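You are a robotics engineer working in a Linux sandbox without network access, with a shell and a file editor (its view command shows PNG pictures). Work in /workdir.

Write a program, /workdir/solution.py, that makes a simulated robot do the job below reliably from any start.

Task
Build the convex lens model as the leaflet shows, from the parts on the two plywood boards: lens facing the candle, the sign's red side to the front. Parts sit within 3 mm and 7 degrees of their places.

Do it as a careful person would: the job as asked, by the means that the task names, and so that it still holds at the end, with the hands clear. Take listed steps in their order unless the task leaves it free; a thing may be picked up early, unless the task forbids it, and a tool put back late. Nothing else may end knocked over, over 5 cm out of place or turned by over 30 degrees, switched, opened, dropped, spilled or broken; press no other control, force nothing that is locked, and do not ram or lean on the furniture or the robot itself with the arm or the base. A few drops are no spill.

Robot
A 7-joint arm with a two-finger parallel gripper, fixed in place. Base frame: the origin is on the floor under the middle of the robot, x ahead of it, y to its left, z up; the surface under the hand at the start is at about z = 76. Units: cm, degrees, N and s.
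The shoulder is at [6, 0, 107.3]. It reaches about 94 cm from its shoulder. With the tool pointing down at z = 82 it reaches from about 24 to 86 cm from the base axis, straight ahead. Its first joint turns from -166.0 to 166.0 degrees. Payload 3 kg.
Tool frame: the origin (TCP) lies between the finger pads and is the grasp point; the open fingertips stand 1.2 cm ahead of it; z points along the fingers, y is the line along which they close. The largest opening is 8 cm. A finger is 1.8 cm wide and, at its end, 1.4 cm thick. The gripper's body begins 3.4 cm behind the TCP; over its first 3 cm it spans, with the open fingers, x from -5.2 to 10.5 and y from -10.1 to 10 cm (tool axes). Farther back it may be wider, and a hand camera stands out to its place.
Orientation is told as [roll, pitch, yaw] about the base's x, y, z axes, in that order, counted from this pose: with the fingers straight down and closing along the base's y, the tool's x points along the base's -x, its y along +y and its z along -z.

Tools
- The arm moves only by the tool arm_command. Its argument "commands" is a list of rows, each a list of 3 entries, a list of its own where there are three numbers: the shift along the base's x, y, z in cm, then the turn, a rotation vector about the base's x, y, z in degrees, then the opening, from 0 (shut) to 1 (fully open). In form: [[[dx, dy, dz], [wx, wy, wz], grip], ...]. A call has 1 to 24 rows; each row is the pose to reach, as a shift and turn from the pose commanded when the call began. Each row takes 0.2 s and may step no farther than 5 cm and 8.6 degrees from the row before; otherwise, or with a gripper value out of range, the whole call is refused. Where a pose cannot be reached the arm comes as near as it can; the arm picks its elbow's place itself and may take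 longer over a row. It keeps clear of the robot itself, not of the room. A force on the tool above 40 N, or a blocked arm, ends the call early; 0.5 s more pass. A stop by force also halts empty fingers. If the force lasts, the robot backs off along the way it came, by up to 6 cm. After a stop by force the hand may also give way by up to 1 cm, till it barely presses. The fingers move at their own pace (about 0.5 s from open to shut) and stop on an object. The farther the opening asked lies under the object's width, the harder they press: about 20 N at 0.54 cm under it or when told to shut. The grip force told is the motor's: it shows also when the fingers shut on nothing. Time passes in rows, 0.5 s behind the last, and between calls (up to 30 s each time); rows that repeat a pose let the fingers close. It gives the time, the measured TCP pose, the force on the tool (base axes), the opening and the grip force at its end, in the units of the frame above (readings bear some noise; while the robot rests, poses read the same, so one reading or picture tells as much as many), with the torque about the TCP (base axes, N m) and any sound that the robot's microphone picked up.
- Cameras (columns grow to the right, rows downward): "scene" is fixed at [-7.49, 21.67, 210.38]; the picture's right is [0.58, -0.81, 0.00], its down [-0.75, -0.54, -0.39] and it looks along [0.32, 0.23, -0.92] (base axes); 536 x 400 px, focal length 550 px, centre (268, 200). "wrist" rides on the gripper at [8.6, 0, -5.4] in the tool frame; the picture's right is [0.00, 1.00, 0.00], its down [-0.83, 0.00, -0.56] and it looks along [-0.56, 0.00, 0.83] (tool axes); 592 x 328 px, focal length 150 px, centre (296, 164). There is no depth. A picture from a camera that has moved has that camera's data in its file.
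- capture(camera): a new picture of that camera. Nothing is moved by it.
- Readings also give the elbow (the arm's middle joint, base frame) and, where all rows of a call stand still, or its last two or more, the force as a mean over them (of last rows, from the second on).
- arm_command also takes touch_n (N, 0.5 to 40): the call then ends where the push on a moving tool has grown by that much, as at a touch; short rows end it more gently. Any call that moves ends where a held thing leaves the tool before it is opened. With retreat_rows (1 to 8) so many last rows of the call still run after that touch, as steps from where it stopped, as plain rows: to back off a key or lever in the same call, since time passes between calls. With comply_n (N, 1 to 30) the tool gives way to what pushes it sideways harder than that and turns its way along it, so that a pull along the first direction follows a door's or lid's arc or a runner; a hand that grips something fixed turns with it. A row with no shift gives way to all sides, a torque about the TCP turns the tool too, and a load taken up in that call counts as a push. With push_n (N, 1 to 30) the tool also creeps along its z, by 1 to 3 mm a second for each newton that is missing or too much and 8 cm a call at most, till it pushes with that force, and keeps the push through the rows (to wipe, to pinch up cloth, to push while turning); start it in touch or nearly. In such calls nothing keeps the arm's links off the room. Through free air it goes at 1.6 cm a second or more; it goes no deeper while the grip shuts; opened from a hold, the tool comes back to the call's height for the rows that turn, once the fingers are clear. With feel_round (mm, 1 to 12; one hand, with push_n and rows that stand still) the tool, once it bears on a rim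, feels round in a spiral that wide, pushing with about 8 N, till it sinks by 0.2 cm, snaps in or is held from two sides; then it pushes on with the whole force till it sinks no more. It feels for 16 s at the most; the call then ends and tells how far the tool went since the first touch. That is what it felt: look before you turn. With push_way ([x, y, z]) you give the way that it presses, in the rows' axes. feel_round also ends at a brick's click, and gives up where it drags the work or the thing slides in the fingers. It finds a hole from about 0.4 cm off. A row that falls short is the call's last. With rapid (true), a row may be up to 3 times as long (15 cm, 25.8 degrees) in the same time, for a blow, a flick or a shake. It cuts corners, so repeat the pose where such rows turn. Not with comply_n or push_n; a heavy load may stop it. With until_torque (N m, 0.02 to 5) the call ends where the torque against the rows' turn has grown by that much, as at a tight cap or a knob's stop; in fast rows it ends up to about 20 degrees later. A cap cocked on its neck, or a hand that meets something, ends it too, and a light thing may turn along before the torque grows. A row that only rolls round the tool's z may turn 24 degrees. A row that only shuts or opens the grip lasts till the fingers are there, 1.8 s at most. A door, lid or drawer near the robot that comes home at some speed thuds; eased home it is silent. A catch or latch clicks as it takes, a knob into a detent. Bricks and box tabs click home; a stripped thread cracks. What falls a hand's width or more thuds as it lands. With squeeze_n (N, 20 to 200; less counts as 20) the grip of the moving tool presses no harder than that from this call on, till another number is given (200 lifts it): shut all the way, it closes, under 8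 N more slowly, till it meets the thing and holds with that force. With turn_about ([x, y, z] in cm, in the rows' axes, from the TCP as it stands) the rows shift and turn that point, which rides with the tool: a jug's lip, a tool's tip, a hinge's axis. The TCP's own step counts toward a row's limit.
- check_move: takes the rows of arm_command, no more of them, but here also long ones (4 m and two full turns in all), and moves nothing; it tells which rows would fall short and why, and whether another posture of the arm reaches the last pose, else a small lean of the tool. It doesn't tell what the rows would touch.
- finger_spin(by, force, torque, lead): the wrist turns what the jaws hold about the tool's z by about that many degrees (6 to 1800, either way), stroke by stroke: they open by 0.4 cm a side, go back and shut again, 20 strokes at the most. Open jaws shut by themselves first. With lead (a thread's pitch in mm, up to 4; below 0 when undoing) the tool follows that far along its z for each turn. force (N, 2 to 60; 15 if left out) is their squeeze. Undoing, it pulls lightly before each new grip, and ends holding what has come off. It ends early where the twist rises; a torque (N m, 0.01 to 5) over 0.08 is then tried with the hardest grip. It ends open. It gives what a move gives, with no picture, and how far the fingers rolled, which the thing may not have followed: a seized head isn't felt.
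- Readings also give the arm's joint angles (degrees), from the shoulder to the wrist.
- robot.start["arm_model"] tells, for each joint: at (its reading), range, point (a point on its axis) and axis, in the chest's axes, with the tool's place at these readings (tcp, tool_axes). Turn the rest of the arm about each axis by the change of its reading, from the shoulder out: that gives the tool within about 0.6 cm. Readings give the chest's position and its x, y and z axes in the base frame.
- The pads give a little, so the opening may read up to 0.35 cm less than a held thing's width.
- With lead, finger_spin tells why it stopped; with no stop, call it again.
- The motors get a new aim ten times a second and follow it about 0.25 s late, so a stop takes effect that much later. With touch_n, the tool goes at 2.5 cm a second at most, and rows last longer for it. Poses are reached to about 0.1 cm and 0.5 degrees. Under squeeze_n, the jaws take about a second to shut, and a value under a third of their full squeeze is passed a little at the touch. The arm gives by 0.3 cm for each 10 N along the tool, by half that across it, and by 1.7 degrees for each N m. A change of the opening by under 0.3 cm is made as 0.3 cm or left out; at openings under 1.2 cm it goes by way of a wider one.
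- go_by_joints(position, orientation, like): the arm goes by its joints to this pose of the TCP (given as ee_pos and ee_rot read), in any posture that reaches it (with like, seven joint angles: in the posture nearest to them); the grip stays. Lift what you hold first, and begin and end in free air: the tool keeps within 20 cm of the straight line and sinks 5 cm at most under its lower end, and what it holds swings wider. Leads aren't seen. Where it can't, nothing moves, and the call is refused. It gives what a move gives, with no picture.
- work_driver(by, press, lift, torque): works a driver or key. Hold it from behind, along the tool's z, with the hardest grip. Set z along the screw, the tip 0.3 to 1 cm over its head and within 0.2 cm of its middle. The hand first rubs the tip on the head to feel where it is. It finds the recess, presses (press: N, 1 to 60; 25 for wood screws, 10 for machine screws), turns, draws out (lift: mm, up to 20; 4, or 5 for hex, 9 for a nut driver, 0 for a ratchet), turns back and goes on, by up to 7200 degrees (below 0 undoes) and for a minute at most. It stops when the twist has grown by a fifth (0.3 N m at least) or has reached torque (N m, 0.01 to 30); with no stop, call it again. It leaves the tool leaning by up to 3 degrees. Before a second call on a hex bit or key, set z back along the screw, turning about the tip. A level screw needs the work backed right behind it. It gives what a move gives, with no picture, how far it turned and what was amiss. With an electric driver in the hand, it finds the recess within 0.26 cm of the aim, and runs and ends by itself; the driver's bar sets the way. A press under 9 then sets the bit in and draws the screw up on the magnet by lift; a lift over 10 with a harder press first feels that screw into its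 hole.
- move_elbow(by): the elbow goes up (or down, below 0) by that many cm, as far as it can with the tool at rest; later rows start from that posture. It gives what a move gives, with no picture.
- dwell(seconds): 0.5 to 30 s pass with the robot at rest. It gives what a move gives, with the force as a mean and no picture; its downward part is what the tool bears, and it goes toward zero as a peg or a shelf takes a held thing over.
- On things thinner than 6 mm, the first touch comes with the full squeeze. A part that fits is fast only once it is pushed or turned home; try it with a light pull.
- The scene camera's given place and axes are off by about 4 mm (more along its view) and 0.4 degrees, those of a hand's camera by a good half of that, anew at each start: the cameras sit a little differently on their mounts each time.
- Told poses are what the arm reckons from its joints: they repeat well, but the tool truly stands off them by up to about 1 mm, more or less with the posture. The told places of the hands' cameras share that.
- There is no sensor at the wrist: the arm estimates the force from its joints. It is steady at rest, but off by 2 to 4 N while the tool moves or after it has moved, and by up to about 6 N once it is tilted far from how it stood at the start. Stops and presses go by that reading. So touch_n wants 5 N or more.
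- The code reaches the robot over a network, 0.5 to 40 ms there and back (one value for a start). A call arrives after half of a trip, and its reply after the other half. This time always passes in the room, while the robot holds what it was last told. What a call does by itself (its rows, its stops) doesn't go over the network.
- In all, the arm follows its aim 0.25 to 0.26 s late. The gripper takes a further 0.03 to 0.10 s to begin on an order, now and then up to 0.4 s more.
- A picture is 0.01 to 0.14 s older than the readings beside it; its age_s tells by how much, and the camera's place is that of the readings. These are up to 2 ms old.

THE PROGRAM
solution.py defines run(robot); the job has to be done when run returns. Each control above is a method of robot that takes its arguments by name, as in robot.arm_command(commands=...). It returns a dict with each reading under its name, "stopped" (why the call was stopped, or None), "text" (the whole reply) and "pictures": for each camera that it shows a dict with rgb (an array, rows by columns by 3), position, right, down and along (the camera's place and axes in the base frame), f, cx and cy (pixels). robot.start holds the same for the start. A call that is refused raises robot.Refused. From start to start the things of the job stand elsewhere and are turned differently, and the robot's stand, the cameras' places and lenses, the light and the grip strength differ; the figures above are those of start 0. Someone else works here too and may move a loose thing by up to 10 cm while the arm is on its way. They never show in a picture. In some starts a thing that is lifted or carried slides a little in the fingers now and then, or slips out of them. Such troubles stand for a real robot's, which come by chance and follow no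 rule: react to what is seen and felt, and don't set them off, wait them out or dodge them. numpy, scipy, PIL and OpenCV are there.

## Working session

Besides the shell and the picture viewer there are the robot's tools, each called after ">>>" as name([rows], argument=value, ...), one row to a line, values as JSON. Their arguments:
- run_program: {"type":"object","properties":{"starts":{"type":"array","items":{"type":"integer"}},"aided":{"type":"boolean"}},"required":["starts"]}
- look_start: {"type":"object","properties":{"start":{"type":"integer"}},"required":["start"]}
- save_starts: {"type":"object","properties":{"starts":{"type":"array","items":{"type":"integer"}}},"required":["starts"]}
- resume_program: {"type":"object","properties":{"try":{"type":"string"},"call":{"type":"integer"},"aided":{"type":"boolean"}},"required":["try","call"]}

Start 0 reads:
clock: 0.0
ee_pos: [31.4, 43.09, 109.76]
ee_rot: [0.0, 0.0, 0.0]
force: [0.0, 0.0, 0.0]
wrist_torque: [0.0, 0.0, 0.0]
width: 8.01
grasp_force: 0.0
joint angles: [59.0, -9.2, 0.4, 125.1, 0.1, 64.1, 59.4]
elbow: [7.5, 2.69, 139.8]
chest position: [0.01, -0.02, 107.3]
chest axes: [[1.0, 0.0, 0.0], [0.0, 1.0, 0.0], [0.0, 0.0, 1.0]]
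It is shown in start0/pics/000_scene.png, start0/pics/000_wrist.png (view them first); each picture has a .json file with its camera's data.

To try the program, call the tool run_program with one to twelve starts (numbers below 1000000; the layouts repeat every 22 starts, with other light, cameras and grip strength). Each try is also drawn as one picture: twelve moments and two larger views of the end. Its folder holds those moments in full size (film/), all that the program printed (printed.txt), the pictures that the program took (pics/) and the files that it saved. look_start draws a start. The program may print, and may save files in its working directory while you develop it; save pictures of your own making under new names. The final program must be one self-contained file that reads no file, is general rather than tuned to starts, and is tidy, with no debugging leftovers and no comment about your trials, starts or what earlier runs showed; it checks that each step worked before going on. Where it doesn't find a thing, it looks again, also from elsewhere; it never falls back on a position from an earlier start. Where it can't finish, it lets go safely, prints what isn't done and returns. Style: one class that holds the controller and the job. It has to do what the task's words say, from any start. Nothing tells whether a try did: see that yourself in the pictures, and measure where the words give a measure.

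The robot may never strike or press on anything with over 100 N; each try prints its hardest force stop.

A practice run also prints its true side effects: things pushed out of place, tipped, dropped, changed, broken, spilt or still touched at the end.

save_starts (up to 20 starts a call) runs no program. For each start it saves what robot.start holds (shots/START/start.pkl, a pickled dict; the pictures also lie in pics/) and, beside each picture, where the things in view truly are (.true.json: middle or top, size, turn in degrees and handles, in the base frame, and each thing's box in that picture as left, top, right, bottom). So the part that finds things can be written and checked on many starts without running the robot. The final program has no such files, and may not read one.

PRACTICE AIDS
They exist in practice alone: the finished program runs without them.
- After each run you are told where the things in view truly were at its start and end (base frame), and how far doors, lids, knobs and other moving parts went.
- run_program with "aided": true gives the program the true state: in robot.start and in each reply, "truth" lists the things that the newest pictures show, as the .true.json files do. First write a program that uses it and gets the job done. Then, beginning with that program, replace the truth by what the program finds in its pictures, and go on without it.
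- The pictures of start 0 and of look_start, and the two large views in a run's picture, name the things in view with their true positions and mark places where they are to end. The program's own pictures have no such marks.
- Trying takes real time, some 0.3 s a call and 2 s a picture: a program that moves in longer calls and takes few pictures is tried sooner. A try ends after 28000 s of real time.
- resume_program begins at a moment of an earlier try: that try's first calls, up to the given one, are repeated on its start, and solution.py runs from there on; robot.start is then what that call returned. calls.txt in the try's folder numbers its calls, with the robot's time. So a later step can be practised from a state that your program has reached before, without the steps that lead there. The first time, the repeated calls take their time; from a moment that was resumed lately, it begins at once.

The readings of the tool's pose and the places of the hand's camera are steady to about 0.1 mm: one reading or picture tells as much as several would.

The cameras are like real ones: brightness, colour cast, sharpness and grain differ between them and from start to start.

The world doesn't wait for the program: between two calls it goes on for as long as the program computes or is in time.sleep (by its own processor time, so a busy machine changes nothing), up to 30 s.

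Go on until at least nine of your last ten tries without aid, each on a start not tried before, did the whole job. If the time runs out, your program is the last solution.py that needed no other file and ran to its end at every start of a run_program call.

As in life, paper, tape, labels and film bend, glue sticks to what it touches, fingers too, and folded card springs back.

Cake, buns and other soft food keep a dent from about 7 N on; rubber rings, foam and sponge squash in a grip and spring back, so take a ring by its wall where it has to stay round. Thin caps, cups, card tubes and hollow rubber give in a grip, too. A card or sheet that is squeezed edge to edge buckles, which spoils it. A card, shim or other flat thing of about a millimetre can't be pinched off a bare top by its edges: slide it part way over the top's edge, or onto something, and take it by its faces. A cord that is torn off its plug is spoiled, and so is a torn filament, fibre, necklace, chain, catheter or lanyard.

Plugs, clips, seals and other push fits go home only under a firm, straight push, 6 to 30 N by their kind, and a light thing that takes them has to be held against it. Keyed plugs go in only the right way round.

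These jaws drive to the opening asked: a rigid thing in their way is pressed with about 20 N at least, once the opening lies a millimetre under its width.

```bash
cd /workdir; ls -laR . | head -50; cat start0/pics/*.json; nproc; free -g; python3 -c "import cv2, scipy, numpy; print(cv2.__version__, scipy.__version__, numpy.__version__)"
```

```text
.:
total 16
drwxr-xr-x  4 agent agent 4096 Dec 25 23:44 .
drwxr-xr-x 22 root  root  4096 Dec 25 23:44 ..
drwxr-xr-x  2 agent agent 4096 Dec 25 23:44 pics
drwxr-xr-x  3 agent agent 4096 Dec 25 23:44 start0

./pics:
total 8
drwxr-xr-x 2 agent agent 4096 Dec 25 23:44 .
drwxr-xr-x 4 agent agent 4096 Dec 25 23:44 ..

./start0:
total 12
drwxr-xr-x 3 agent agent 4096 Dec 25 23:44 .
drwxr-xr-x 4 agent agent 4096 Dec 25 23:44 ..
drwxr-xr-x 2 agent agent 4096 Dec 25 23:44 pics

./start0/pics:
total 540
drwxr-xr-x 2 agent agent   4096 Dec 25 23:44 .
drwxr-xr-x 3 agent agent   4096 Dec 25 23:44 ..
-rw-r--r-- 1 agent agent    194 Jan  1  1970 000_scene.json
-rw-r--r-- 1 agent agent 290994 Jan  1  1970 000_scene.png
-rw-r--r-- 1 agent agent    194 Jan  1  1970 000_wrist.json
-rw-r--r-- 1 agent agent 240323 Jan  1  1970 000_wrist.png
{"position": [-7.49, 21.67, 210.38], "right": [0.5844, -0.8115, 0.0], "down": [-0.7458, -0.5371, -0.3942], "along": [0.3199, 0.2304, -0.919], "f": 549.5, "cx": 268.0, "cy": 200.0, "age_s": 0.07}{"position": [22.88, 43.11, 115.25], "right": [0.0005, 1.0, -0.0004], "down": [0.8269, -0.0003, 0.5625], "along": [0.5625, -0.0006, -0.8269], "f": 150.4, "cx": 296.0, "cy": 164.0, "age_s": 0.03}2
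               total        used        free      shared  buff/cache   available
Mem:               3           0           3           0           0           3
Swap:              0           0           0
4.12.0 1.16.1 2.3.5
```

View /workdir/start0/pics/000_scene.png

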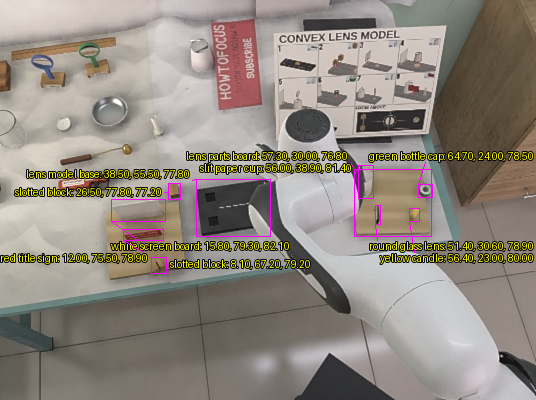

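View /workdir/start0/pics/000_wrist.png

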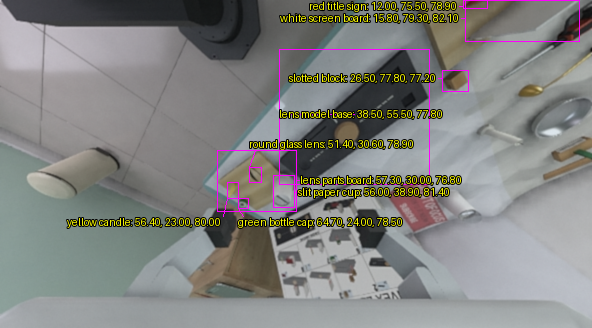

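>>> save_starts(starts=[0,1,2,3,4,5,6,7,8,9,10,11,12,13,14,15,16,17,18,19])

```text
shots/0: start.pkl, pics/000_scene.true.json, pics/000_wrist.true.json
shots/1: start.pkl, pics/000_scene.true.json, pics/000_wrist.true.json
shots/2: start.pkl, pics/000_scene.true.json, pics/000_wrist.true.json
shots/3: start.pkl, pics/000_scene.true.json, pics/000_wrist.true.json
shots/4: start.pkl, pics/000_scene.true.json, pics/000_wrist.true.json
shots/5: start.pkl, pics/000_scene.true.json, pics/000_wrist.true.json
shots/6: start.pkl, pics/000_scene.true.json, pics/000_wrist.true.json
shots/7: start.pkl, pics/000_scene.true.json, pics/000_wrist.true.json
shots/8: start.pkl, pics/000_scene.true.json, pics/000_wrist.true.json
shots/9: start.pkl, pics/000_scene.true.json, pics/000_wrist.true.json
shots/10: start.pkl, pics/000_scene.true.json, pics/000_wrist.true.json
shots/11: start.pkl, pics/000_scene.true.json, pics/000_wrist.true.json
shots/12: start.pkl, pics/000_scene.true.json, pics/000_wrist.true.json
shots/13: start.pkl, pics/000_scene.true.json, pics/000_wrist.true.json
shots/14: start.pkl, pics/000_scene.true.json, pics/000_wrist.true.json
shots/15: start.pkl, pics/000_scene.true.json, pics/000_wrist.true.json
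shots/16: start.pkl, pics/000_scene.true.json, pics/000_wrist.true.json
shots/17: start.pkl, pics/000_scene.true.json, pics/000_wrist.true.json
shots/18: start.pkl, pics/000_scene.true.json, pics/000_wrist.true.json
shots/19: start.pkl, pics/000_scene.true.json, pics/000_wrist.true.json
```

>>> look_start(start=1)

```text
clock: 0.0
ee_pos: [42.69, 32.15, 110.01]
ee_rot: [0.0, 0.0, 0.0]
force: [0.0, 0.0, 0.0]
wrist_torque: [0.0, 0.0, 0.0]
width: 7.99
grasp_force: 0.1
joint angles: [40.4, -11.5, 0.8, 127.2, 0.2, 64.3, 41.1]
elbow: [7.31, 1.21, 139.89]
chest position: [0.01, 0.01, 107.29]
chest axes: [[1.0, 0.0, 0.0], [0.0, 1.0, 0.0], [0.0, 0.0, 1.0]]
pictures: runs/002_start1/pics/000_scene.png, runs/002_start1/pics/000_wrist.png
```

```bash
cd /workdir; ls -R shots/0 runs; cat shots/0/pics/000_scene.true.json; echo; cat shots/0/pics/000_wrist.true.json; python3 -c "
import pickle
d=pickle.load(open('shots/0/start.pkl','rb'))
for k,v in d.items():
    if k!='pictures': print(k,':',v)
for k,v in d['pictures'].items(): print(k,{a:(b if a!='rgb' else b.shape) for a,b in v.items()})
"
```

```text
runs:
002_start1

runs/002_start1:
pics

runs/002_start1/pics:
000_scene.json
000_scene.png
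000_wrist.json
000_wrist.png

shots/0:
pics
start.pkl

shots/0/pics:
000_scene.json
000_scene.png
000_scene.true.json
000_wrist.json
000_wrist.png
000_wrist.true.json
{"time_s": 0.0, "things": [{"name": "lens model base", "centre": [38.5, 55.5, 77.8], "size": [37.0, 12.5, 3.7], "yaw": -45.0, "tilt": 0, "foot_top_z": [76.0, 79.7], "box": [196, 179, 270, 236]}, {"name": "slotted block", "centre": [8.1, 67.2, 79.2], "size": [2.4, 2.4, 3.2], "yaw": 156.0, "tilt": 0, "foot_top_z": [77.6, 80.8], "box": [151, 257, 166, 273]}, {"name": "slotted block", "centre": [26.5, 77.8, 77.2], "size": [2.4, 2.4, 3.2], "yaw": -127.0, "tilt": 90, "foot_top_z": [76.0, 78.4], "box": [168, 183, 180, 199]}, {"name": "white screen board", "centre": [15.8, 79.3, 82.1], "size": [11.0, 0.3, 11.5], "yaw": -45.0, "tilt": 2, "foot_top_z": [76.4, 87.9], "box": [111, 199, 165, 221]}, {"name": "red title sign", "centre": [12.0, 75.5, 78.9], "size": [9.0, 0.3, 5.0], "yaw": -45.0, "tilt": 0, "foot_top_z": [76.4, 81.4], "box": [123, 229, 163, 240]}, {"name": "slit paper cup", "centre": [56.0, 38.9, 81.4], "size": [7.0, 6.8, 7.6], "yaw": -136.0, "tilt": 0, "foot_top_z": [77.6, 85.2], "box": [358, 165, 373, 198]}, {"name": "round glass lens", "centre": [51.4, 30.6, 78.9], "size": [5.0, 5.0, 0.8], "yaw": -143.0, "tilt": 90, "foot_top_z": [76.3, 81.5], "box": [375, 205, 380, 224]}, {"name": "green bottle cap", "centre": [64.7, 24.0, 78.5], "size": [3.2, 3.2, 1.8], "yaw": 9.0, "tilt": 0, "foot_top_z": [77.6, 79.4], "box": [418, 184, 432, 197]}, {"name": "yellow candle", "centre": [56.4, 23.0, 80.0], "size": [1.3, 1.3, 7.2], "yaw": 127.0, "tilt": 0, "foot_top_z": [76.4, 83.6], "box": [409, 208, 419, 221]}, {"name": "lens parts board", "centre": [57.3, 30.0, 76.8], "size": [19.0, 18.0, 1.6], "yaw": -53.0, "tilt": 0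, "foot_top_z": [76.0, 77.6], "box": [354, 169, 431, 236]}]}
{"time_s": 0.0, "things": [{"name": "lens model base", "centre": [38.5, 55.5, 77.8], "size": [37.0, 12.5, 3.7], "yaw": -45.0, "tilt": 0, "foot_top_z": [76.0, 79.7], "box": [279, 49, 429, 184]}, {"name": "slotted block", "centre": [8.1, 67.2, 79.2], "size": [2.4, 2.4, 3.2], "yaw": 156.0, "tilt": 0, "foot_top_z": [77.6, 80.8]}, {"name": "slotted block", "centre": [26.5, 77.8, 77.2], "size": [2.4, 2.4, 3.2], "yaw": -127.0, "tilt": 90, "foot_top_z": [76.0, 78.4], "box": [442, 70, 468, 91]}, {"name": "white screen board", "centre": [15.8, 79.3, 82.1], "size": [11.0, 0.3, 11.5], "yaw": -45.0, "tilt": 2, "foot_top_z": [76.4, 87.9], "box": [465, 0, 579, 41]}, {"name": "red title sign", "centre": [12.0, 75.5, 78.9], "size": [9.0, 0.3, 5.0], "yaw": -45.0, "tilt": 0, "foot_top_z": [76.4, 81.4], "box": [463, 0, 487, 8]}, {"name": "slit paper cup", "centre": [56.0, 38.9, 81.4], "size": [7.0, 6.8, 7.6], "yaw": -136.0, "tilt": 0, "foot_top_z": [77.6, 85.2], "box": [273, 175, 294, 207]}, {"name": "round glass lens", "centre": [51.4, 30.6, 78.9], "size": [5.0, 5.0, 0.8], "yaw": -143.0, "tilt": 90, "foot_top_z": [76.3, 81.5], "box": [249, 167, 261, 182]}, {"name": "green bottle cap", "centre": [64.7, 24.0, 78.5], "size": [3.2, 3.2, 1.8], "yaw": 9.0, "tilt": 0, "foot_top_z": [77.6, 79.4], "box": [238, 198, 248, 208]}, {"name": "yellow candle", "centre": [56.4, 23.0, 80.0], "size": [1.3, 1.3, 7.2], "yaw": 127.0, "tilt": 0, "foot_top_z": [76.4, 83.6], "box": [227, 182, 238, 198]}, {"name": "lens parts board", "centre": [57.3, 30.0, 76.8], "size": [19.0, 18.0, 1.6], "yaw": -53.0, "tilt": 0, "foot_top_z": [76.0, 77.6], "box": [217, 150, 296, 211]}]}stopped : None
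text : clock: 0.0
ee_pos: [31.4, 43.09, 109.76]
ee_rot: [0.0, 0.0, 0.0]
force: [0.0, 0.0, 0.0]
wrist_torque: [0.0, 0.0, 0.0]
width: 8.01
grasp_force: 0.0
joint angles: [59.0, -9.2, 0.4, 125.1, 0.1, 64.1, 59.4]
elbow: [7.5, 2.69, 139.8]
chest position: [0.01, -0.02, 107.3]
chest axes: [[1.0, 0.0, 0.0], [0.0, 1.0, 0.0], [0.0, 0.0, 1.0]]
clock : 0.0
ee_pos : [31.4, 43.09, 109.76]
ee_rot : [0.0, 0.0, 0.0]
force : [0.0, 0.0, 0.0]
wrist_torque : [0.0, 0.0, 0.0]
width : 8.01
grasp_force : 0.0
joint angles : [59.0, -9.2, 0.4, 125.1, 0.1, 64.1, 59.4]
elbow : [7.5, 2.69, 139.8]
chest position : [0.01, -0.02, 107.3]
chest axes : [[1.0, 0.0, 0.0], [0.0, 1.0, 0.0], [0.0, 0.0, 1.0]]
arm_model : {'at': [59.04, -9.24, 0.43, 125.14, 0.07, 64.11, 59.42], 'range': [[-164.0, 164.0], [-99.0, 99.0], [-164.0, 164.0], [6.0, 174.0], [-164.0, 164.0], [-33.0, 179.0], [-209.0, 119.0]], 'point': [[6.0, 0.0, 0.0], [6.0, 0.0, 0.0], [3.39, -4.35, 31.19], [7.53, 2.66, 32.51], [26.92, 35.51, 23.16], [26.92, 35.51, 23.16], [31.4, 43.09, 12.46]], 'axis': [[0.0, 0.0, 1.0], [-0.8575, 0.5145, 0.0], [-0.0826, -0.1376, 0.987], [-0.8613, 0.5082, -0.0012], [0.4575, 0.7744, -0.4369], [-0.861, 0.5086, -0.0001], [-0.0001, -0.0003, -1.0]], 'slides': [False, False, False, False, False, False, False], 'tcp': [31.4, 43.08, 2.46], 'tool_axes': [[-1.0, -0.0002, 0.0001], [-0.0002, 1.0, -0.0003], [-0.0001, -0.0003, -1.0]]}
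scene {'position': array([ -7.49,  21.67, 210.38]), 'right': array([ 0.5844, -0.8115,  0.    ]), 'down': array([-0.7458, -0.5371, -0.3942]), 'along': array([ 0.3199,  0.2304, -0.919 ]), 'f': 549.5, 'cx': 268.0, 'cy': 200.0, 'age_s': 0.07, 'rgb': (400, 536, 3)}
wrist {'position': array([ 22.88,  43.11, 115.25]), 'right': array([ 5.e-04,  1.e+00, -4.e-04]), 'down': array([ 8.269e-01, -3.000e-04,  5.625e-01]), 'along': array([ 5.625e-01, -6.000e-04, -8.269e-01]), 'f': 150.4, 'cx': 296.0, 'cy': 164.0, 'age_s': 0.03, 'rgb': (328, 592, 3)}
```

View /workdir/runs/002_start1/pics/000_scene.png

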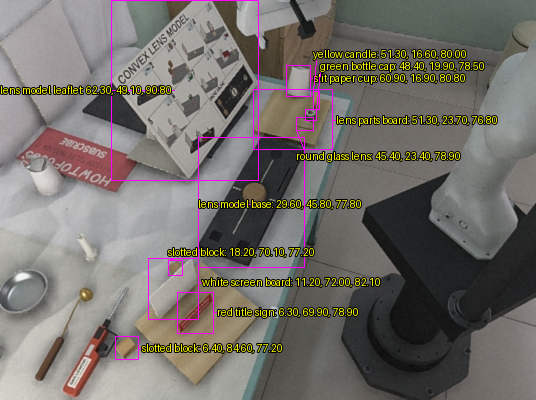

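```bash
cd /workdir; mkdir -p v; cat > /tmp/mont.py <<'E'
from PIL import Image
import sys
for k in range(0,20,6):
    W=Image.new('RGB',(536*3,400*2))
    for i in range(6):
        if k+i<20:
            W.paste(Image.open(f'shots/{k+i}/pics/000_scene.png'),(536*(i%3),400*(i//3)))
    W.save(f'v/m{k}.png')
E
python3 /tmp/mont.py
python3 - <<'E'
import json,pickle
for s in range(20):
    d=pickle.load(open(f'shots/{s}/start.pkl','rb'))
    sc=d['pictures']['scene']; w=d['pictures']['wrist']
    print('==',s,d['ee_pos'],d['ee_rot'],'cam',sc['position'],sc['f'],sc['rgb'].shape,w['f'],w['rgb'].shape, d['chest position'])
    seen={}
    for c in ('scene','wrist'):
        for t in json.load(open(f'shots/{s}/pics/000_{c}.true.json'))['things']:
            seen[(t['name'],tuple(t['centre']))]=t
    for k in sorted(seen):
        t=seen[k]; print('   ',t['name'],t['centre'],t['size'],t['yaw'],t['tilt'],t['foot_top_z'])
E
```

```text
== 0 [31.4, 43.09, 109.76] [0.0, 0.0, 0.0] cam [ -7.49  21.67 210.38] 549.5 (400, 536, 3) 150.4 (328, 592, 3) [0.01, -0.02, 107.3]
    green bottle cap [64.7, 24.0, 78.5] [3.2, 3.2, 1.8] 9.0 0 [77.6, 79.4]
    lens model base [38.5, 55.5, 77.8] [37.0, 12.5, 3.7] -45.0 0 [76.0, 79.7]
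    lens parts board [57.3, 30.0, 76.8] [19.0, 18.0, 1.6] -53.0 0 [76.0, 77.6]
    red title sign [12.0, 75.5, 78.9] [9.0, 0.3, 5.0] -45.0 0 [76.4, 81.4]
    round glass lens [51.4, 30.6, 78.9] [5.0, 5.0, 0.8] -143.0 90 [76.3, 81.5]
    slit paper cup [56.0, 38.9, 81.4] [7.0, 6.8, 7.6] -136.0 0 [77.6, 85.2]
    slotted block [8.1, 67.2, 79.2] [2.4, 2.4, 3.2] 156.0 0 [77.6, 80.8]
    slotted block [26.5, 77.8, 77.2] [2.4, 2.4, 3.2] -127.0 90 [76.0, 78.4]
    white screen board [15.8, 79.3, 82.1] [11.0, 0.3, 11.5] -45.0 2 [76.4, 87.9]
    yellow candle [56.4, 23.0, 80.0] [1.3, 1.3, 7.2] 127.0 0 [76.4, 83.6]
== 1 [42.69, 32.15, 110.01] [0.0, 0.0, 0.0] cam [-33.28  72.38 164.91] 444.8 (400, 536, 3) 150.4 (328, 592, 3) [0.01, 0.01, 107.29]
    green bottle cap [48.4, 19.9, 78.5] [3.2, 3.2, 1.8] -105.0 0 [77.6, 79.4]
    lens model base [29.6, 45.8, 77.8] [37.0, 12.5, 3.7] -48.0 0 [76.0, 79.7]
    lens model leaflet [62.3, 49.1, 90.8] [42.0, 19.3, 26.5] -50.0 0 [77.5, 104.0]
    lens parts board [51.3, 23.7, 76.8] [19.0, 18.0, 1.6] -45.0 0 [76.0, 77.6]
    red title sign [6.3, 69.9, 78.9] [9.0, 0.3, 5.0] -66.0 0 [76.4, 81.4]
    round glass lens [45.4, 23.4, 78.9] [5.0, 5.0, 0.8] -135.0 90 [76.3, 81.5]
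    slit paper cup [60.9, 16.9, 80.8] [7.0, 6.8, 7.6] -163.0 22 [75.5, 86.2]
    slotted block [6.4, 84.6, 77.2] [2.4, 2.4, 3.2] 97.0 90 [76.0, 78.4]
    slotted block [18.2, 70.1, 77.2] [2.4, 2.4, 3.2] -58.0 90 [76.0, 78.4]
    white screen board [11.2, 72.0, 82.1] [11.0, 0.3, 11.5] -66.0 2 [76.4, 87.9]
    yellow candle [51.3, 16.6, 80.0] [1.3, 1.3, 7.2] 135.0 0 [76.4, 83.6]
== 2 [-9.64, 45.06, 110.87] [-0.1, 0.0, -0.1] cam [ 18.16  38.91 186.12] 492.0 (400, 536, 3) 150.4 (328, 592, 3) [0.0, 0.02, 107.31]
    green bottle cap [51.2, 32.7, 78.5] [3.2, 3.2, 1.8] 170.0 0 [77.6, 79.4]
    lens model base [35.9, 62.4, 77.8] [37.0, 12.5, 3.7] -42.0 0 [76.0, 79.7]
    red title sign [10.6, 79.2, 78.9] [9.0, 0.3, 5.0] -45.0 0 [76.4, 81.4]
    round glass lens [51.5, 39.0, 78.9] [5.0, 5.0, 0.8] -140.0 90 [76.3, 81.5]
    slit paper cup [58.2, 44.0, 81.4] [7.0, 6.8, 7.6] 40.0 0 [77.6, 85.2]
    slotted block [-3.4, 82.9, 77.2] [2.4, 2.4, 3.2] -105.0 90 [76.0, 78.4]
    slotted block [8.8, 72.5, 79.2] [2.4, 2.4, 3.2] -45.0 0 [77.6, 80.8]
    white screen board [14.4, 83.0, 82.1] [11.0, 0.3, 11.5] -45.0 2 [76.4, 87.9]
    yellow candle [56.9, 31.7, 80.0] [1.3, 1.3, 7.2] 130.0 0 [76.4, 83.6]
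== 3 [38.93, 13.75, 100.96] [0.0, 0.0, 0.0] cam [ 26.08  19.   185.11] 450.4 (400, 536, 3) 150.4 (328, 592, 3) [0.02, -0.02, 107.29]
    green bottle cap [54.8, 13.9, 77.5] [3.2, 3.2, 1.8] -25.0 93 [75.5, 79.6]
    lens model base [35.0, 51.2, 77.8] [37.0, 12.5, 3.7] -32.0 0 [76.0, 79.7]
    lens parts board [55.8, 26.4, 76.8] [19.0, 18.0, 1.6] -32.0 0 [76.0, 77.6]
    red title sign [13.0, 73.6, 78.9] [9.0, 0.3, 5.0] -45.0 0 [76.4, 81.4]
    round glass lens [50.1, 24.8, 78.9] [5.0, 5.0, 0.8] -122.0 90 [76.3, 81.5]
    slit paper cup [59.8, 32.0, 81.4] [7.0, 6.8, 7.6] 94.0 0 [77.6, 85.2]
    slotted block [1.1, 73.5, 79.2] [2.4, 2.4, 3.2] -95.0 0 [77.6, 80.8]
    slotted block [10.9, 84.5, 79.2] [2.4, 2.4, 3.2] 10.0 0 [77.6, 80.8]
    white screen board [16.8, 77.4, 82.1] [11.0, 0.3, 11.5] -45.0 2 [76.4, 87.9]
    yellow candle [57.4, 19.5, 80.0] [1.3, 1.3, 7.2] 148.0 0 [76.4, 83.6]
== 4 [39.06, 17.29, 101.95] [0.0, 0.0, 0.0] cam [ 41.37  10.23 179.68] 402.8 (400, 536, 3) 150.4 (328, 592, 3) [-0.01, 0.02, 107.29]
    green bottle cap [72.6, 29.8, 78.5] [3.2, 3.2, 1.8] -152.0 0 [77.6, 79.4]
    lens model base [42.7, 50.6, 77.8] [37.0, 12.5, 3.7] -41.0 0 [76.0, 79.7]
    lens parts board [64.2, 28.3, 76.8] [19.0, 18.0, 1.6] -44.0 0 [76.0, 77.6]
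    red title sign [16.1, 73.7, 78.9] [9.0, 0.3, 5.0] -58.0 0 [76.4, 81.4]
    round glass lens [58.3, 28.0, 78.9] [5.0, 5.0, 0.8] -134.0 90 [76.3, 81.5]
    slit paper cup [64.5, 33.6, 81.4] [7.0, 6.8, 7.6] 46.0 0 [77.6, 85.2]
    slotted block [12.6, 72.8, 79.2] [2.4, 2.4, 3.2] 127.0 0 [77.6, 80.8]
    slotted block [17.6, 76.4, 79.2] [2.4, 2.4, 3.2] -64.0 0 [77.6, 80.8]
    white screen board [20.7, 76.5, 82.1] [11.0, 0.3, 11.5] -58.0 2 [76.4, 87.9]
    yellow candle [64.3, 21.2, 80.0] [1.3, 1.3, 7.2] 136.0 0 [76.4, 83.6]
== 5 [23.1, 40.62, 104.46] [0.0, 0.0, 0.0] cam [ 20.47  32.92 183.  ] 419.9 (400, 536, 3) 150.4 (328, 592, 3) [0.01, -0.02, 107.3]
    green bottle cap [37.9, 32.2, 78.5] [3.2, 3.2, 1.8] 5.0 0 [77.6, 79.4]
    lens model base [29.9, 62.5, 77.8] [37.0, 12.5, 3.7] -48.0 0 [76.0, 79.7]
    lens parts board [48.3, 30.5, 76.8] [19.0, 18.0, 1.6] -50.0 0 [76.0, 77.6]
    red title sign [3.0, 79.9, 78.9] [9.0, 0.3, 5.0] -40.0 0 [76.4, 81.4]
    round glass lens [42.4, 30.8, 78.9] [5.0, 5.0, 0.8] -140.0 90 [76.3, 81.5]
    slit paper cup [56.5, 32.9, 81.4] [7.0, 6.8, 7.6] -38.0 0 [77.6, 85.2]
    slotted block [-6.2, 76.0, 79.2] [2.4, 2.4, 3.2] -4.0 0 [77.6, 80.8]
    slotted block [6.1, 72.8, 79.2] [2.4, 2.4, 3.2] -166.0 0 [77.6, 80.8]
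    white screen board [6.5, 84.0, 82.1] [11.0, 0.3, 11.5] -40.0 2 [76.4, 87.9]
    yellow candle [47.6, 23.5, 80.0] [1.3, 1.3, 7.2] 130.0 0 [76.4, 83.6]
== 6 [10.79, 38.37, 110.23] [0.0, 0.0, 0.1] cam [ 16.07  23.34 184.95] 494.3 (400, 536, 3) 150.4 (328, 592, 3) [0.0, 0.01, 107.29]
    green bottle cap [61.7, 25.0, 78.5] [3.2, 3.2, 1.8] 166.0 0 [77.6, 79.4]
    lens model base [40.7, 49.6, 77.8] [37.0, 12.5, 3.7] 161.0 0 [76.0, 79.7]
    red title sign [16.3, 77.0, 78.9] [9.0, 0.3, 5.0] -45.0 0 [76.4, 81.4]
    round glass lens [59.8, 29.5, 78.9] [5.0, 5.0, 0.8] -140.0 90 [76.3, 81.5]
    slit paper cup [66.6, 34.5, 81.4] [7.0, 6.8, 7.6] 40.0 0 [77.6, 85.2]
    slotted block [10.5, 70.8, 79.2] [2.4, 2.4, 3.2] -20.0 0 [77.6, 80.8]
    slotted block [22.3, 69.8, 79.2] [2.4, 2.4, 3.2] -108.0 0 [77.6, 80.8]
    white screen board [20.1, 80.7, 82.1] [11.0, 0.3, 11.5] -45.0 2 [76.4, 87.9]
    yellow candle [65.1, 22.2, 80.0] [1.3, 1.3, 7.2] 130.0 0 [76.4, 83.6]
== 7 [-5.25, 39.86, 108.48] [0.0, 0.0, 0.0] cam [  8.3   19.51 180.36] 517.4 (400, 536, 3) 150.4 (328, 592, 3) [0.0, -0.01, 107.29]
    green bottle cap [59.8, 15.5, 77.6] [3.2, 3.2, 1.8] 59.0 40 [75.5, 79.7]
    lens model base [38.7, 55.1, 77.8] [37.0, 12.5, 3.7] -57.0 0 [76.0, 79.7]
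    red title sign [9.2, 73.4, 78.9] [9.0, 0.3, 5.0] -40.0 0 [76.4, 81.4]
    round glass lens [50.8, 27.4, 78.9] [5.0, 5.0, 0.8] -147.0 90 [76.3, 81.5]
    slit paper cup [59.7, 32.7, 81.4] [7.0, 6.8, 7.6] 10.0 0 [77.6, 85.2]
    slotted block [3.8, 79.2, 79.2] [2.4, 2.4, 3.2] 23.0 0 [77.6, 80.8]
    slotted block [22.9, 76.4, 77.2] [2.4, 2.4, 3.2] 9.0 90 [76.0, 78.4]
    white screen board [12.7, 77.4, 82.1] [11.0, 0.3, 11.5] -40.0 2 [76.4, 87.9]
    yellow candle [55.2, 19.4, 80.0] [1.3, 1.3, 7.2] 123.0 0 [76.4, 83.6]
== 8 [4.75, 38.05, 106.58] [-0.1, 0.0, 0.0] cam [ 17.02   4.25 176.68] 492.0 (400, 536, 3) 150.4 (328, 592, 3) [0.01, 0.01, 107.3]
    green bottle cap [61.0, 16.9, 78.5] [3.2, 3.2, 1.8] 125.0 0 [77.6, 79.4]
    lens model base [38.4, 48.2, 77.8] [37.0, 12.5, 3.7] -34.0 0 [76.0, 79.7]
    red title sign [6.2, 65.9, 78.9] [9.0, 0.3, 5.0] -44.0 0 [76.4, 81.4]
    round glass lens [51.4, 21.3, 78.9] [5.0, 5.0, 0.8] -145.0 90 [76.3, 81.5]
    screen parts board [5.9, 65.5, 76.8] [19.0, 18.0, 1.6] -44.0 0 [76.0, 77.6]
    slit paper cup [59.5, 27.1, 81.4] [7.0, 6.8, 7.6] -10.0 0 [77.6, 85.2]
    slotted block [4.3, 64.0, 79.2] [2.4, 2.4, 3.2] -44.0 0 [77.6, 80.8]
    slotted block [10.0, 52.3, 77.2] [2.4, 2.4, 3.2] -110.0 90 [76.0, 78.4]
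    white screen board [9.9, 69.7, 82.1] [11.0, 0.3, 11.5] -44.0 2 [76.4, 87.9]
    yellow candle [56.1, 13.5, 80.0] [1.3, 1.3, 7.2] 125.0 0 [76.4, 83.6]
== 9 [47.89, 22.51, 111.1] [0.0, 0.1, 0.1] cam [-53.31  59.86 185.48] 549.5 (400, 536, 3) 150.4 (328, 592, 3) [-0.0, 0.01, 107.3]
    green bottle cap [55.4, 30.8, 78.5] [3.2, 3.2, 1.8] 65.0 0 [77.6, 79.4]
    lens model base [42.3, 53.5, 77.8] [37.0, 12.5, 3.7] -46.0 0 [76.0, 79.7]
    lens parts board [64.7, 29.4, 76.8] [19.0, 18.0, 1.6] -42.0 0 [76.0, 77.6]
    red title sign [19.7, 79.0, 78.9] [9.0, 0.3, 5.0] -53.0 0 [76.4, 81.4]
    round glass lens [58.8, 28.8, 78.9] [5.0, 5.0, 0.8] -132.0 90 [76.3, 81.5]
    slit paper cup [74.3, 27.0, 81.4] [7.0, 6.8, 7.6] -80.0 0 [77.6, 85.2]
    slotted block [13.4, 82.4, 79.2] [2.4, 2.4, 3.2] -73.0 0 [77.6, 80.8]
    slotted block [17.4, 67.3, 79.2] [2.4, 2.4, 3.2] -41.0 0 [77.6, 80.8]
    white screen board [24.0, 82.2, 82.1] [11.0, 0.3, 11.5] -53.0 2 [76.4, 87.9]
    yellow candle [65.1, 22.3, 80.0] [1.3, 1.3, 7.2] 138.0 0 [76.4, 83.6]
== 10 [30.69, 46.82, 109.04] [0.0, 0.0, 0.0] cam [ 28.31 -14.85 153.5 ] 549.5 (400, 536, 3) 150.4 (328, 592, 3) [-0.01, 0.01, 107.3]
    green bottle cap [70.3, 38.6, 77.5] [3.2, 3.2, 1.8] 142.0 93 [75.3, 79.8]
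    lens model base [43.2, 65.0, 77.8] [37.0, 12.5, 3.7] -47.0 0 [76.0, 79.7]
    lens parts board [58.6, 33.6, 76.8] [19.0, 18.0, 1.6] -40.0 0 [76.0, 77.6]
    red title sign [14.5, 82.0, 78.9] [9.0, 0.3, 5.0] -37.0 0 [76.4, 81.4]
    round glass lens [52.7, 32.8, 78.9] [5.0, 5.0, 0.8] -130.0 90 [76.3, 81.5]
    slit paper cup [59.8, 41.3, 81.4] [7.0, 6.8, 7.6] 64.0 0 [77.6, 85.2]
    slotted block [6.4, 76.4, 79.2] [2.4, 2.4, 3.2] -173.0 0 [77.6, 80.8]
    slotted block [11.3, 69.3, 77.2] [2.4, 2.4, 3.2] 57.0 90 [76.0, 78.4]
    white screen board [17.7, 86.3, 82.1] [11.0, 0.3, 11.5] -37.0 2 [76.4, 87.9]
    yellow candle [59.3, 26.5, 80.0] [1.3, 1.3, 7.2] 140.0 0 [76.4, 83.6]
== 11 [40.13, 27.3, 108.44] [0.0, -0.1, 0.2] cam [-25.47  56.77 168.51] 365.9 (400, 536, 3) 150.4 (328, 592, 3) [-0.0, 0.02, 107.29]
    green bottle cap [55.7, 21.2, 78.5] [3.2, 3.2, 1.8] 43.0 0 [77.6, 79.4]
    lens model base [32.4, 49.2, 77.8] [37.0, 12.5, 3.7] -52.0 0 [76.0, 79.7]
    lens model leaflet [66.6, 55.4, 90.8] [42.0, 19.3, 26.5] -47.0 0 [77.5, 104.0]
    lens parts board [54.0, 24.0, 76.8] [19.0, 18.0, 1.6] -54.0 0 [76.0, 77.6]
    red title sign [10.8, 72.3, 78.9] [9.0, 0.3, 5.0] -41.0 0 [76.4, 81.4]
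    round glass lens [48.2, 24.7, 78.9] [5.0, 5.0, 0.8] -144.0 90 [76.3, 81.5]
    slit paper cup [63.1, 30.6, 80.8] [7.0, 6.8, 7.6] -159.0 22 [75.7, 85.9]
    slotted block [2.3, 75.7, 79.2] [2.4, 2.4, 3.2] -27.0 0 [77.6, 80.8]
    slotted block [18.8, 68.2, 79.2] [2.4, 2.4, 3.2] -25.0 0 [77.6, 80.8]
    white screen board [14.3, 76.3, 82.1] [11.0, 0.3, 11.5] -41.0 2 [76.4, 87.9]
    yellow candle [52.9, 17.0, 80.0] [1.3, 1.3, 7.2] 126.0 0 [76.4, 83.6]
== 12 [25.39, 40.43, 106.89] [-0.1, 0.0, -0.1] cam [ -5.1   28.44 218.51] 549.5 (400, 536, 3) 150.4 (328, 592, 3) [0.0, -0.0, 107.29]
    green bottle cap [34.9, 24.0, 77.5] [3.2, 3.2, 1.8] 137.0 93 [75.3, 79.8]
    lens model base [28.8, 51.6, 77.8] [37.0, 12.5, 3.7] -44.0 0 [76.0, 79.7]
    lens parts board [48.4, 28.1, 76.8] [19.0, 18.0, 1.6] -39.0 0 [76.0, 77.6]
    red title sign [1.0, 77.3, 78.9] [9.0, 0.3, 5.0] -44.0 0 [76.4, 81.4]
    round glass lens [42.5, 27.3, 78.9] [5.0, 5.0, 0.8] -129.0 90 [76.3, 81.5]
    slit paper cup [50.7, 37.4, 81.4] [7.0, 6.8, 7.6] 17.0 0 [77.6, 85.2]
    slotted block [-0.3, 66.6, 79.2] [2.4, 2.4, 3.2] -53.0 0 [77.6, 80.8]
    slotted block [7.5, 65.7, 77.2] [2.4, 2.4, 3.2] -37.0 90 [76.0, 78.4]
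    white screen board [4.7, 81.1, 82.1] [11.0, 0.3, 11.5] -44.0 2 [76.4, 87.9]
    yellow candle [49.0, 21.1, 80.0] [1.3, 1.3, 7.2] 141.0 0 [76.4, 83.6]
== 13 [-6.95, 48.02, 106.36] [0.1, 0.1, 0.0] cam [ -0.31  47.22 179.48] 341.8 (400, 536, 3) 150.4 (328, 592, 3) [0.02, 0.0, 107.3]
    green bottle cap [53.9, 25.4, 78.5] [3.2, 3.2, 1.8] 145.0 0 [77.6, 79.4]
    lens model base [32.2, 55.4, 77.8] [37.0, 12.5, 3.7] -60.0 0 [76.0, 79.7]
    red title sign [4.8, 75.6, 78.9] [9.0, 0.3, 5.0] -52.0 0 [76.4, 81.4]
    round glass lens [46.0, 27.6, 78.9] [5.0, 5.0, 0.8] -127.0 90 [76.3, 81.5]
    screen parts board [4.4, 75.3, 76.8] [19.0, 18.0, 1.6] -52.0 0 [76.0, 77.6]
    slit paper cup [60.4, 32.3, 81.4] [7.0, 6.8, 7.6] 13.0 0 [77.6, 85.2]
    slotted block [10.5, 68.2, 79.2] [2.4, 2.4, 3.2] -46.0 0 [77.6, 80.8]
    slotted block [17.5, 77.4, 77.2] [2.4, 2.4, 3.2] 129.0 90 [76.0, 78.4]
    white screen board [9.0, 78.8, 82.1] [11.0, 0.3, 11.5] -52.0 2 [76.4, 87.9]
    yellow candle [52.7, 21.7, 80.0] [1.3, 1.3, 7.2] 143.0 0 [76.4, 83.6]
== 14 [23.14, 39.18, 109.66] [0.0, 0.0, 0.1] cam [ 44.6   19.57 181.54] 377.6 (400, 536, 3) 150.4 (328, 592, 3) [-0.01, 0.01, 107.3]
    green bottle cap [70.1, 25.6, 78.5] [3.2, 3.2, 1.8] -144.0 0 [77.6, 79.4]
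    lens model base [47.4, 57.4, 77.8] [37.0, 12.5, 3.7] -34.0 0 [76.0, 79.7]
    red title sign [20.3, 77.2, 78.9] [9.0, 0.3, 5.0] -39.0 0 [76.4, 81.4]
    round glass lens [58.3, 29.9, 78.9] [5.0, 5.0, 0.8] -139.0 90 [76.3, 81.5]
    slit paper cup [66.7, 37.7, 81.4] [7.0, 6.8, 7.6] -62.0 0 [77.6, 85.2]
    slotted block [11.1, 79.5, 79.2] [2.4, 2.4, 3.2] -111.0 0 [77.6, 80.8]
    slotted block [28.6, 73.4, 79.2] [2.4, 2.4, 3.2] 132.0 0 [77.6, 80.8]
    white screen board [23.7, 81.3, 82.1] [11.0, 0.3, 11.5] -39.0 2 [76.4, 87.9]
    yellow candle [63.7, 22.7, 80.0] [1.3, 1.3, 7.2] 131.0 0 [76.4, 83.6]
== 15 [46.33, 8.97, 107.51] [0.0, 0.3, -0.3] cam [ 14.81  38.05 184.56] 467.7 (400, 536, 3) 150.4 (328, 592, 3) [-0.01, -0.01, 107.28]
    green bottle cap [75.0, 34.5, 77.7] [3.2, 3.2, 1.8] 81.0 42 [75.6, 79.7]
    lens model base [40.5, 56.9, 77.8] [37.0, 12.5, 3.7] -44.0 0 [76.0, 79.7]
    lens parts board [61.5, 32.9, 76.8] [19.0, 18.0, 1.6] -43.0 0 [76.0, 77.6]
    red title sign [16.5, 75.6, 78.9] [9.0, 0.3, 5.0] -43.0 0 [76.4, 81.4]
    round glass lens [55.6, 32.5, 78.9] [5.0, 5.0, 0.8] -133.0 90 [76.3, 81.5]
    slit paper cup [61.5, 42.9, 81.4] [7.0, 6.8, 7.6] 133.0 0 [77.6, 85.2]
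    slotted block [8.9, 79.5, 79.2] [2.4, 2.4, 3.2] -112.0 0 [77.6, 80.8]
    slotted block [18.4, 68.9, 79.2] [2.4, 2.4, 3.2] -168.0 0 [77.6, 80.8]
    white screen board [20.1, 79.5, 82.1] [11.0, 0.3, 11.5] -43.0 2 [76.4, 87.9]
    yellow candle [61.8, 25.9, 80.0] [1.3, 1.3, 7.2] 137.0 0 [76.4, 83.6]
== 16 [47.5, 9.87, 103.34] [-0.1, 0.0, 0.0] cam [ 47.19  17.95 183.26] 460.3 (400, 536, 3) 150.4 (328, 592, 3) [0.02, -0.0, 107.29]
    green bottle cap [72.1, 24.9, 78.5] [3.2, 3.2, 1.8] -34.0 0 [77.6, 79.4]
    lens model base [47.5, 50.7, 77.8] [37.0, 12.5, 3.7] -40.0 0 [76.0, 79.7]
    lens parts board [69.1, 24.9, 76.8] [19.0, 18.0, 1.6] -32.0 0 [76.0, 77.6]
    red title sign [27.3, 74.0, 78.9] [9.0, 0.3, 5.0] -45.0 0 [76.4, 81.4]
    round glass lens [63.4, 23.4, 78.9] [5.0, 5.0, 0.8] -122.0 90 [76.3, 81.5]
    slit paper cup [67.9, 34.5, 81.4] [7.0, 6.8, 7.6] 24.0 0 [77.6, 85.2]
    slotted block [15.0, 75.0, 79.2] [2.4, 2.4, 3.2] -156.0 0 [77.6, 80.8]
    slotted block [24.2, 70.1, 79.2] [2.4, 2.4, 3.2] 74.0 0 [77.6, 80.8]
    white screen board [31.0, 77.7, 82.1] [11.0, 0.3, 11.5] -45.0 2 [76.4, 87.9]
    yellow candle [70.6, 18.0, 80.0] [1.3, 1.3, 7.2] 148.0 0 [76.4, 83.6]
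== 17 [12.33, 48.56, 107.97] [0.0, 0.0, 0.0] cam [ 12.71  28.38 182.54] 436.0 (400, 536, 3) 150.4 (328, 592, 3) [0.01, 0.01, 107.32]
    green bottle cap [59.5, 27.7, 78.5] [3.2, 3.2, 1.8] 52.0 0 [77.6, 79.4]
    lens model base [24.2, 48.6, 77.8] [37.0, 12.5, 3.7] 149.0 0 [76.0, 79.7]
    red title sign [4.9, 75.1, 78.9] [9.0, 0.3, 5.0] -43.0 0 [76.4, 81.4]
    round glass lens [43.1, 28.7, 78.9] [5.0, 5.0, 0.8] -136.0 90 [76.3, 81.5]
    screen parts board [4.5, 74.8, 76.8] [19.0, 18.0, 1.6] -43.0 0 [76.0, 77.6]
    slit paper cup [49.1, 36.3, 81.4] [7.0, 6.8, 7.6] -139.0 0 [77.6, 85.2]
    slotted block [-6.7, 67.9, 77.2] [2.4, 2.4, 3.2] 106.0 90 [76.0, 78.4]
    slotted block [1.2, 74.1, 79.2] [2.4, 2.4, 3.2] 85.0 0 [77.6, 80.8]
    white screen board [8.5, 79.0, 82.1] [11.0, 0.3, 11.5] -43.0 2 [76.4, 87.9]
    yellow candle [48.9, 21.7, 80.0] [1.3, 1.3, 7.2] 134.0 0 [76.4, 83.6]
== 18 [37.6, 25.05, 107.67] [0.0, 0.0, 0.2] cam [ 23.13  29.26 183.02] 515.0 (400, 536, 3) 150.4 (328, 592, 3) [-0.0, 0.01, 107.32]
    green bottle cap [75.3, 35.6, 77.6] [3.2, 3.2, 1.8] 132.0 90 [75.4, 79.7]
    lens model base [44.3, 60.6, 77.8] [37.0, 12.5, 3.7] -59.0 0 [76.0, 79.7]
    lens parts board [62.6, 33.3, 76.8] [19.0, 18.0, 1.6] -50.0 0 [76.0, 77.6]
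    red title sign [20.1, 80.1, 78.9] [9.0, 0.3, 5.0] -44.0 0 [76.4, 81.4]
    round glass lens [56.7, 33.5, 78.9] [5.0, 5.0, 0.8] -140.0 90 [76.3, 81.5]
    slit paper cup [65.5, 40.8, 81.4] [7.0, 6.8, 7.6] -180.0 0 [77.6, 85.2]
    slotted block [7.5, 80.2, 79.2] [2.4, 2.4, 3.2] -61.0 0 [77.6, 80.8]
    slotted block [24.7, 74.2, 79.2] [2.4, 2.4, 3.2] -27.0 0 [77.6, 80.8]
    white screen board [23.8, 83.9, 82.1] [11.0, 0.3, 11.5] -44.0 2 [76.4, 87.9]
    yellow candle [62.0, 26.2, 80.0] [1.3, 1.3, 7.2] 130.0 0 [76.4, 83.6]
== 19 [40.98, 26.54, 105.9] [0.0, 0.0, 0.0] cam [  8.01   0.75 218.38] 549.5 (400, 536, 3) 150.4 (328, 592, 3) [0.01, 0.02, 107.31]
    green bottle cap [57.5, 21.4, 78.5] [3.2, 3.2, 1.8] -129.0 0 [77.6, 79.4]
    lens model base [30.3, 42.8, 77.8] [37.0, 12.5, 3.7] -45.0 0 [76.0, 79.7]
    lens model leaflet [70.4, 48.1, 90.8] [42.0, 19.3, 26.5] -43.0 0 [77.5, 104.0]
    lens parts board [52.8, 21.6, 76.8] [19.0, 18.0, 1.6] -50.0 0 [76.0, 77.6]
    red title sign [10.1, 66.2, 78.9] [9.0, 0.3, 5.0] -45.0 0 [76.4, 81.4]
    round glass lens [46.9, 21.8, 78.9] [5.0, 5.0, 0.8] -140.0 90 [76.3, 81.5]
    slit paper cup [53.9, 30.0, 81.4] [7.0, 6.8, 7.6] -62.0 0 [77.6, 85.2]
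    slotted block [-1.8, 59.7, 77.2] [2.4, 2.4, 3.2] 80.0 90 [76.0, 78.4]
    slotted block [1.5, 70.4, 79.2] [2.4, 2.4, 3.2] 158.0 0 [77.6, 80.8]
    white screen board [13.8, 69.9, 82.1] [11.0, 0.3, 11.5] -45.0 2 [76.4, 87.9]
    yellow candle [52.2, 14.6, 80.0] [1.3, 1.3, 7.2] 130.0 0 [76.4, 83.6]
```

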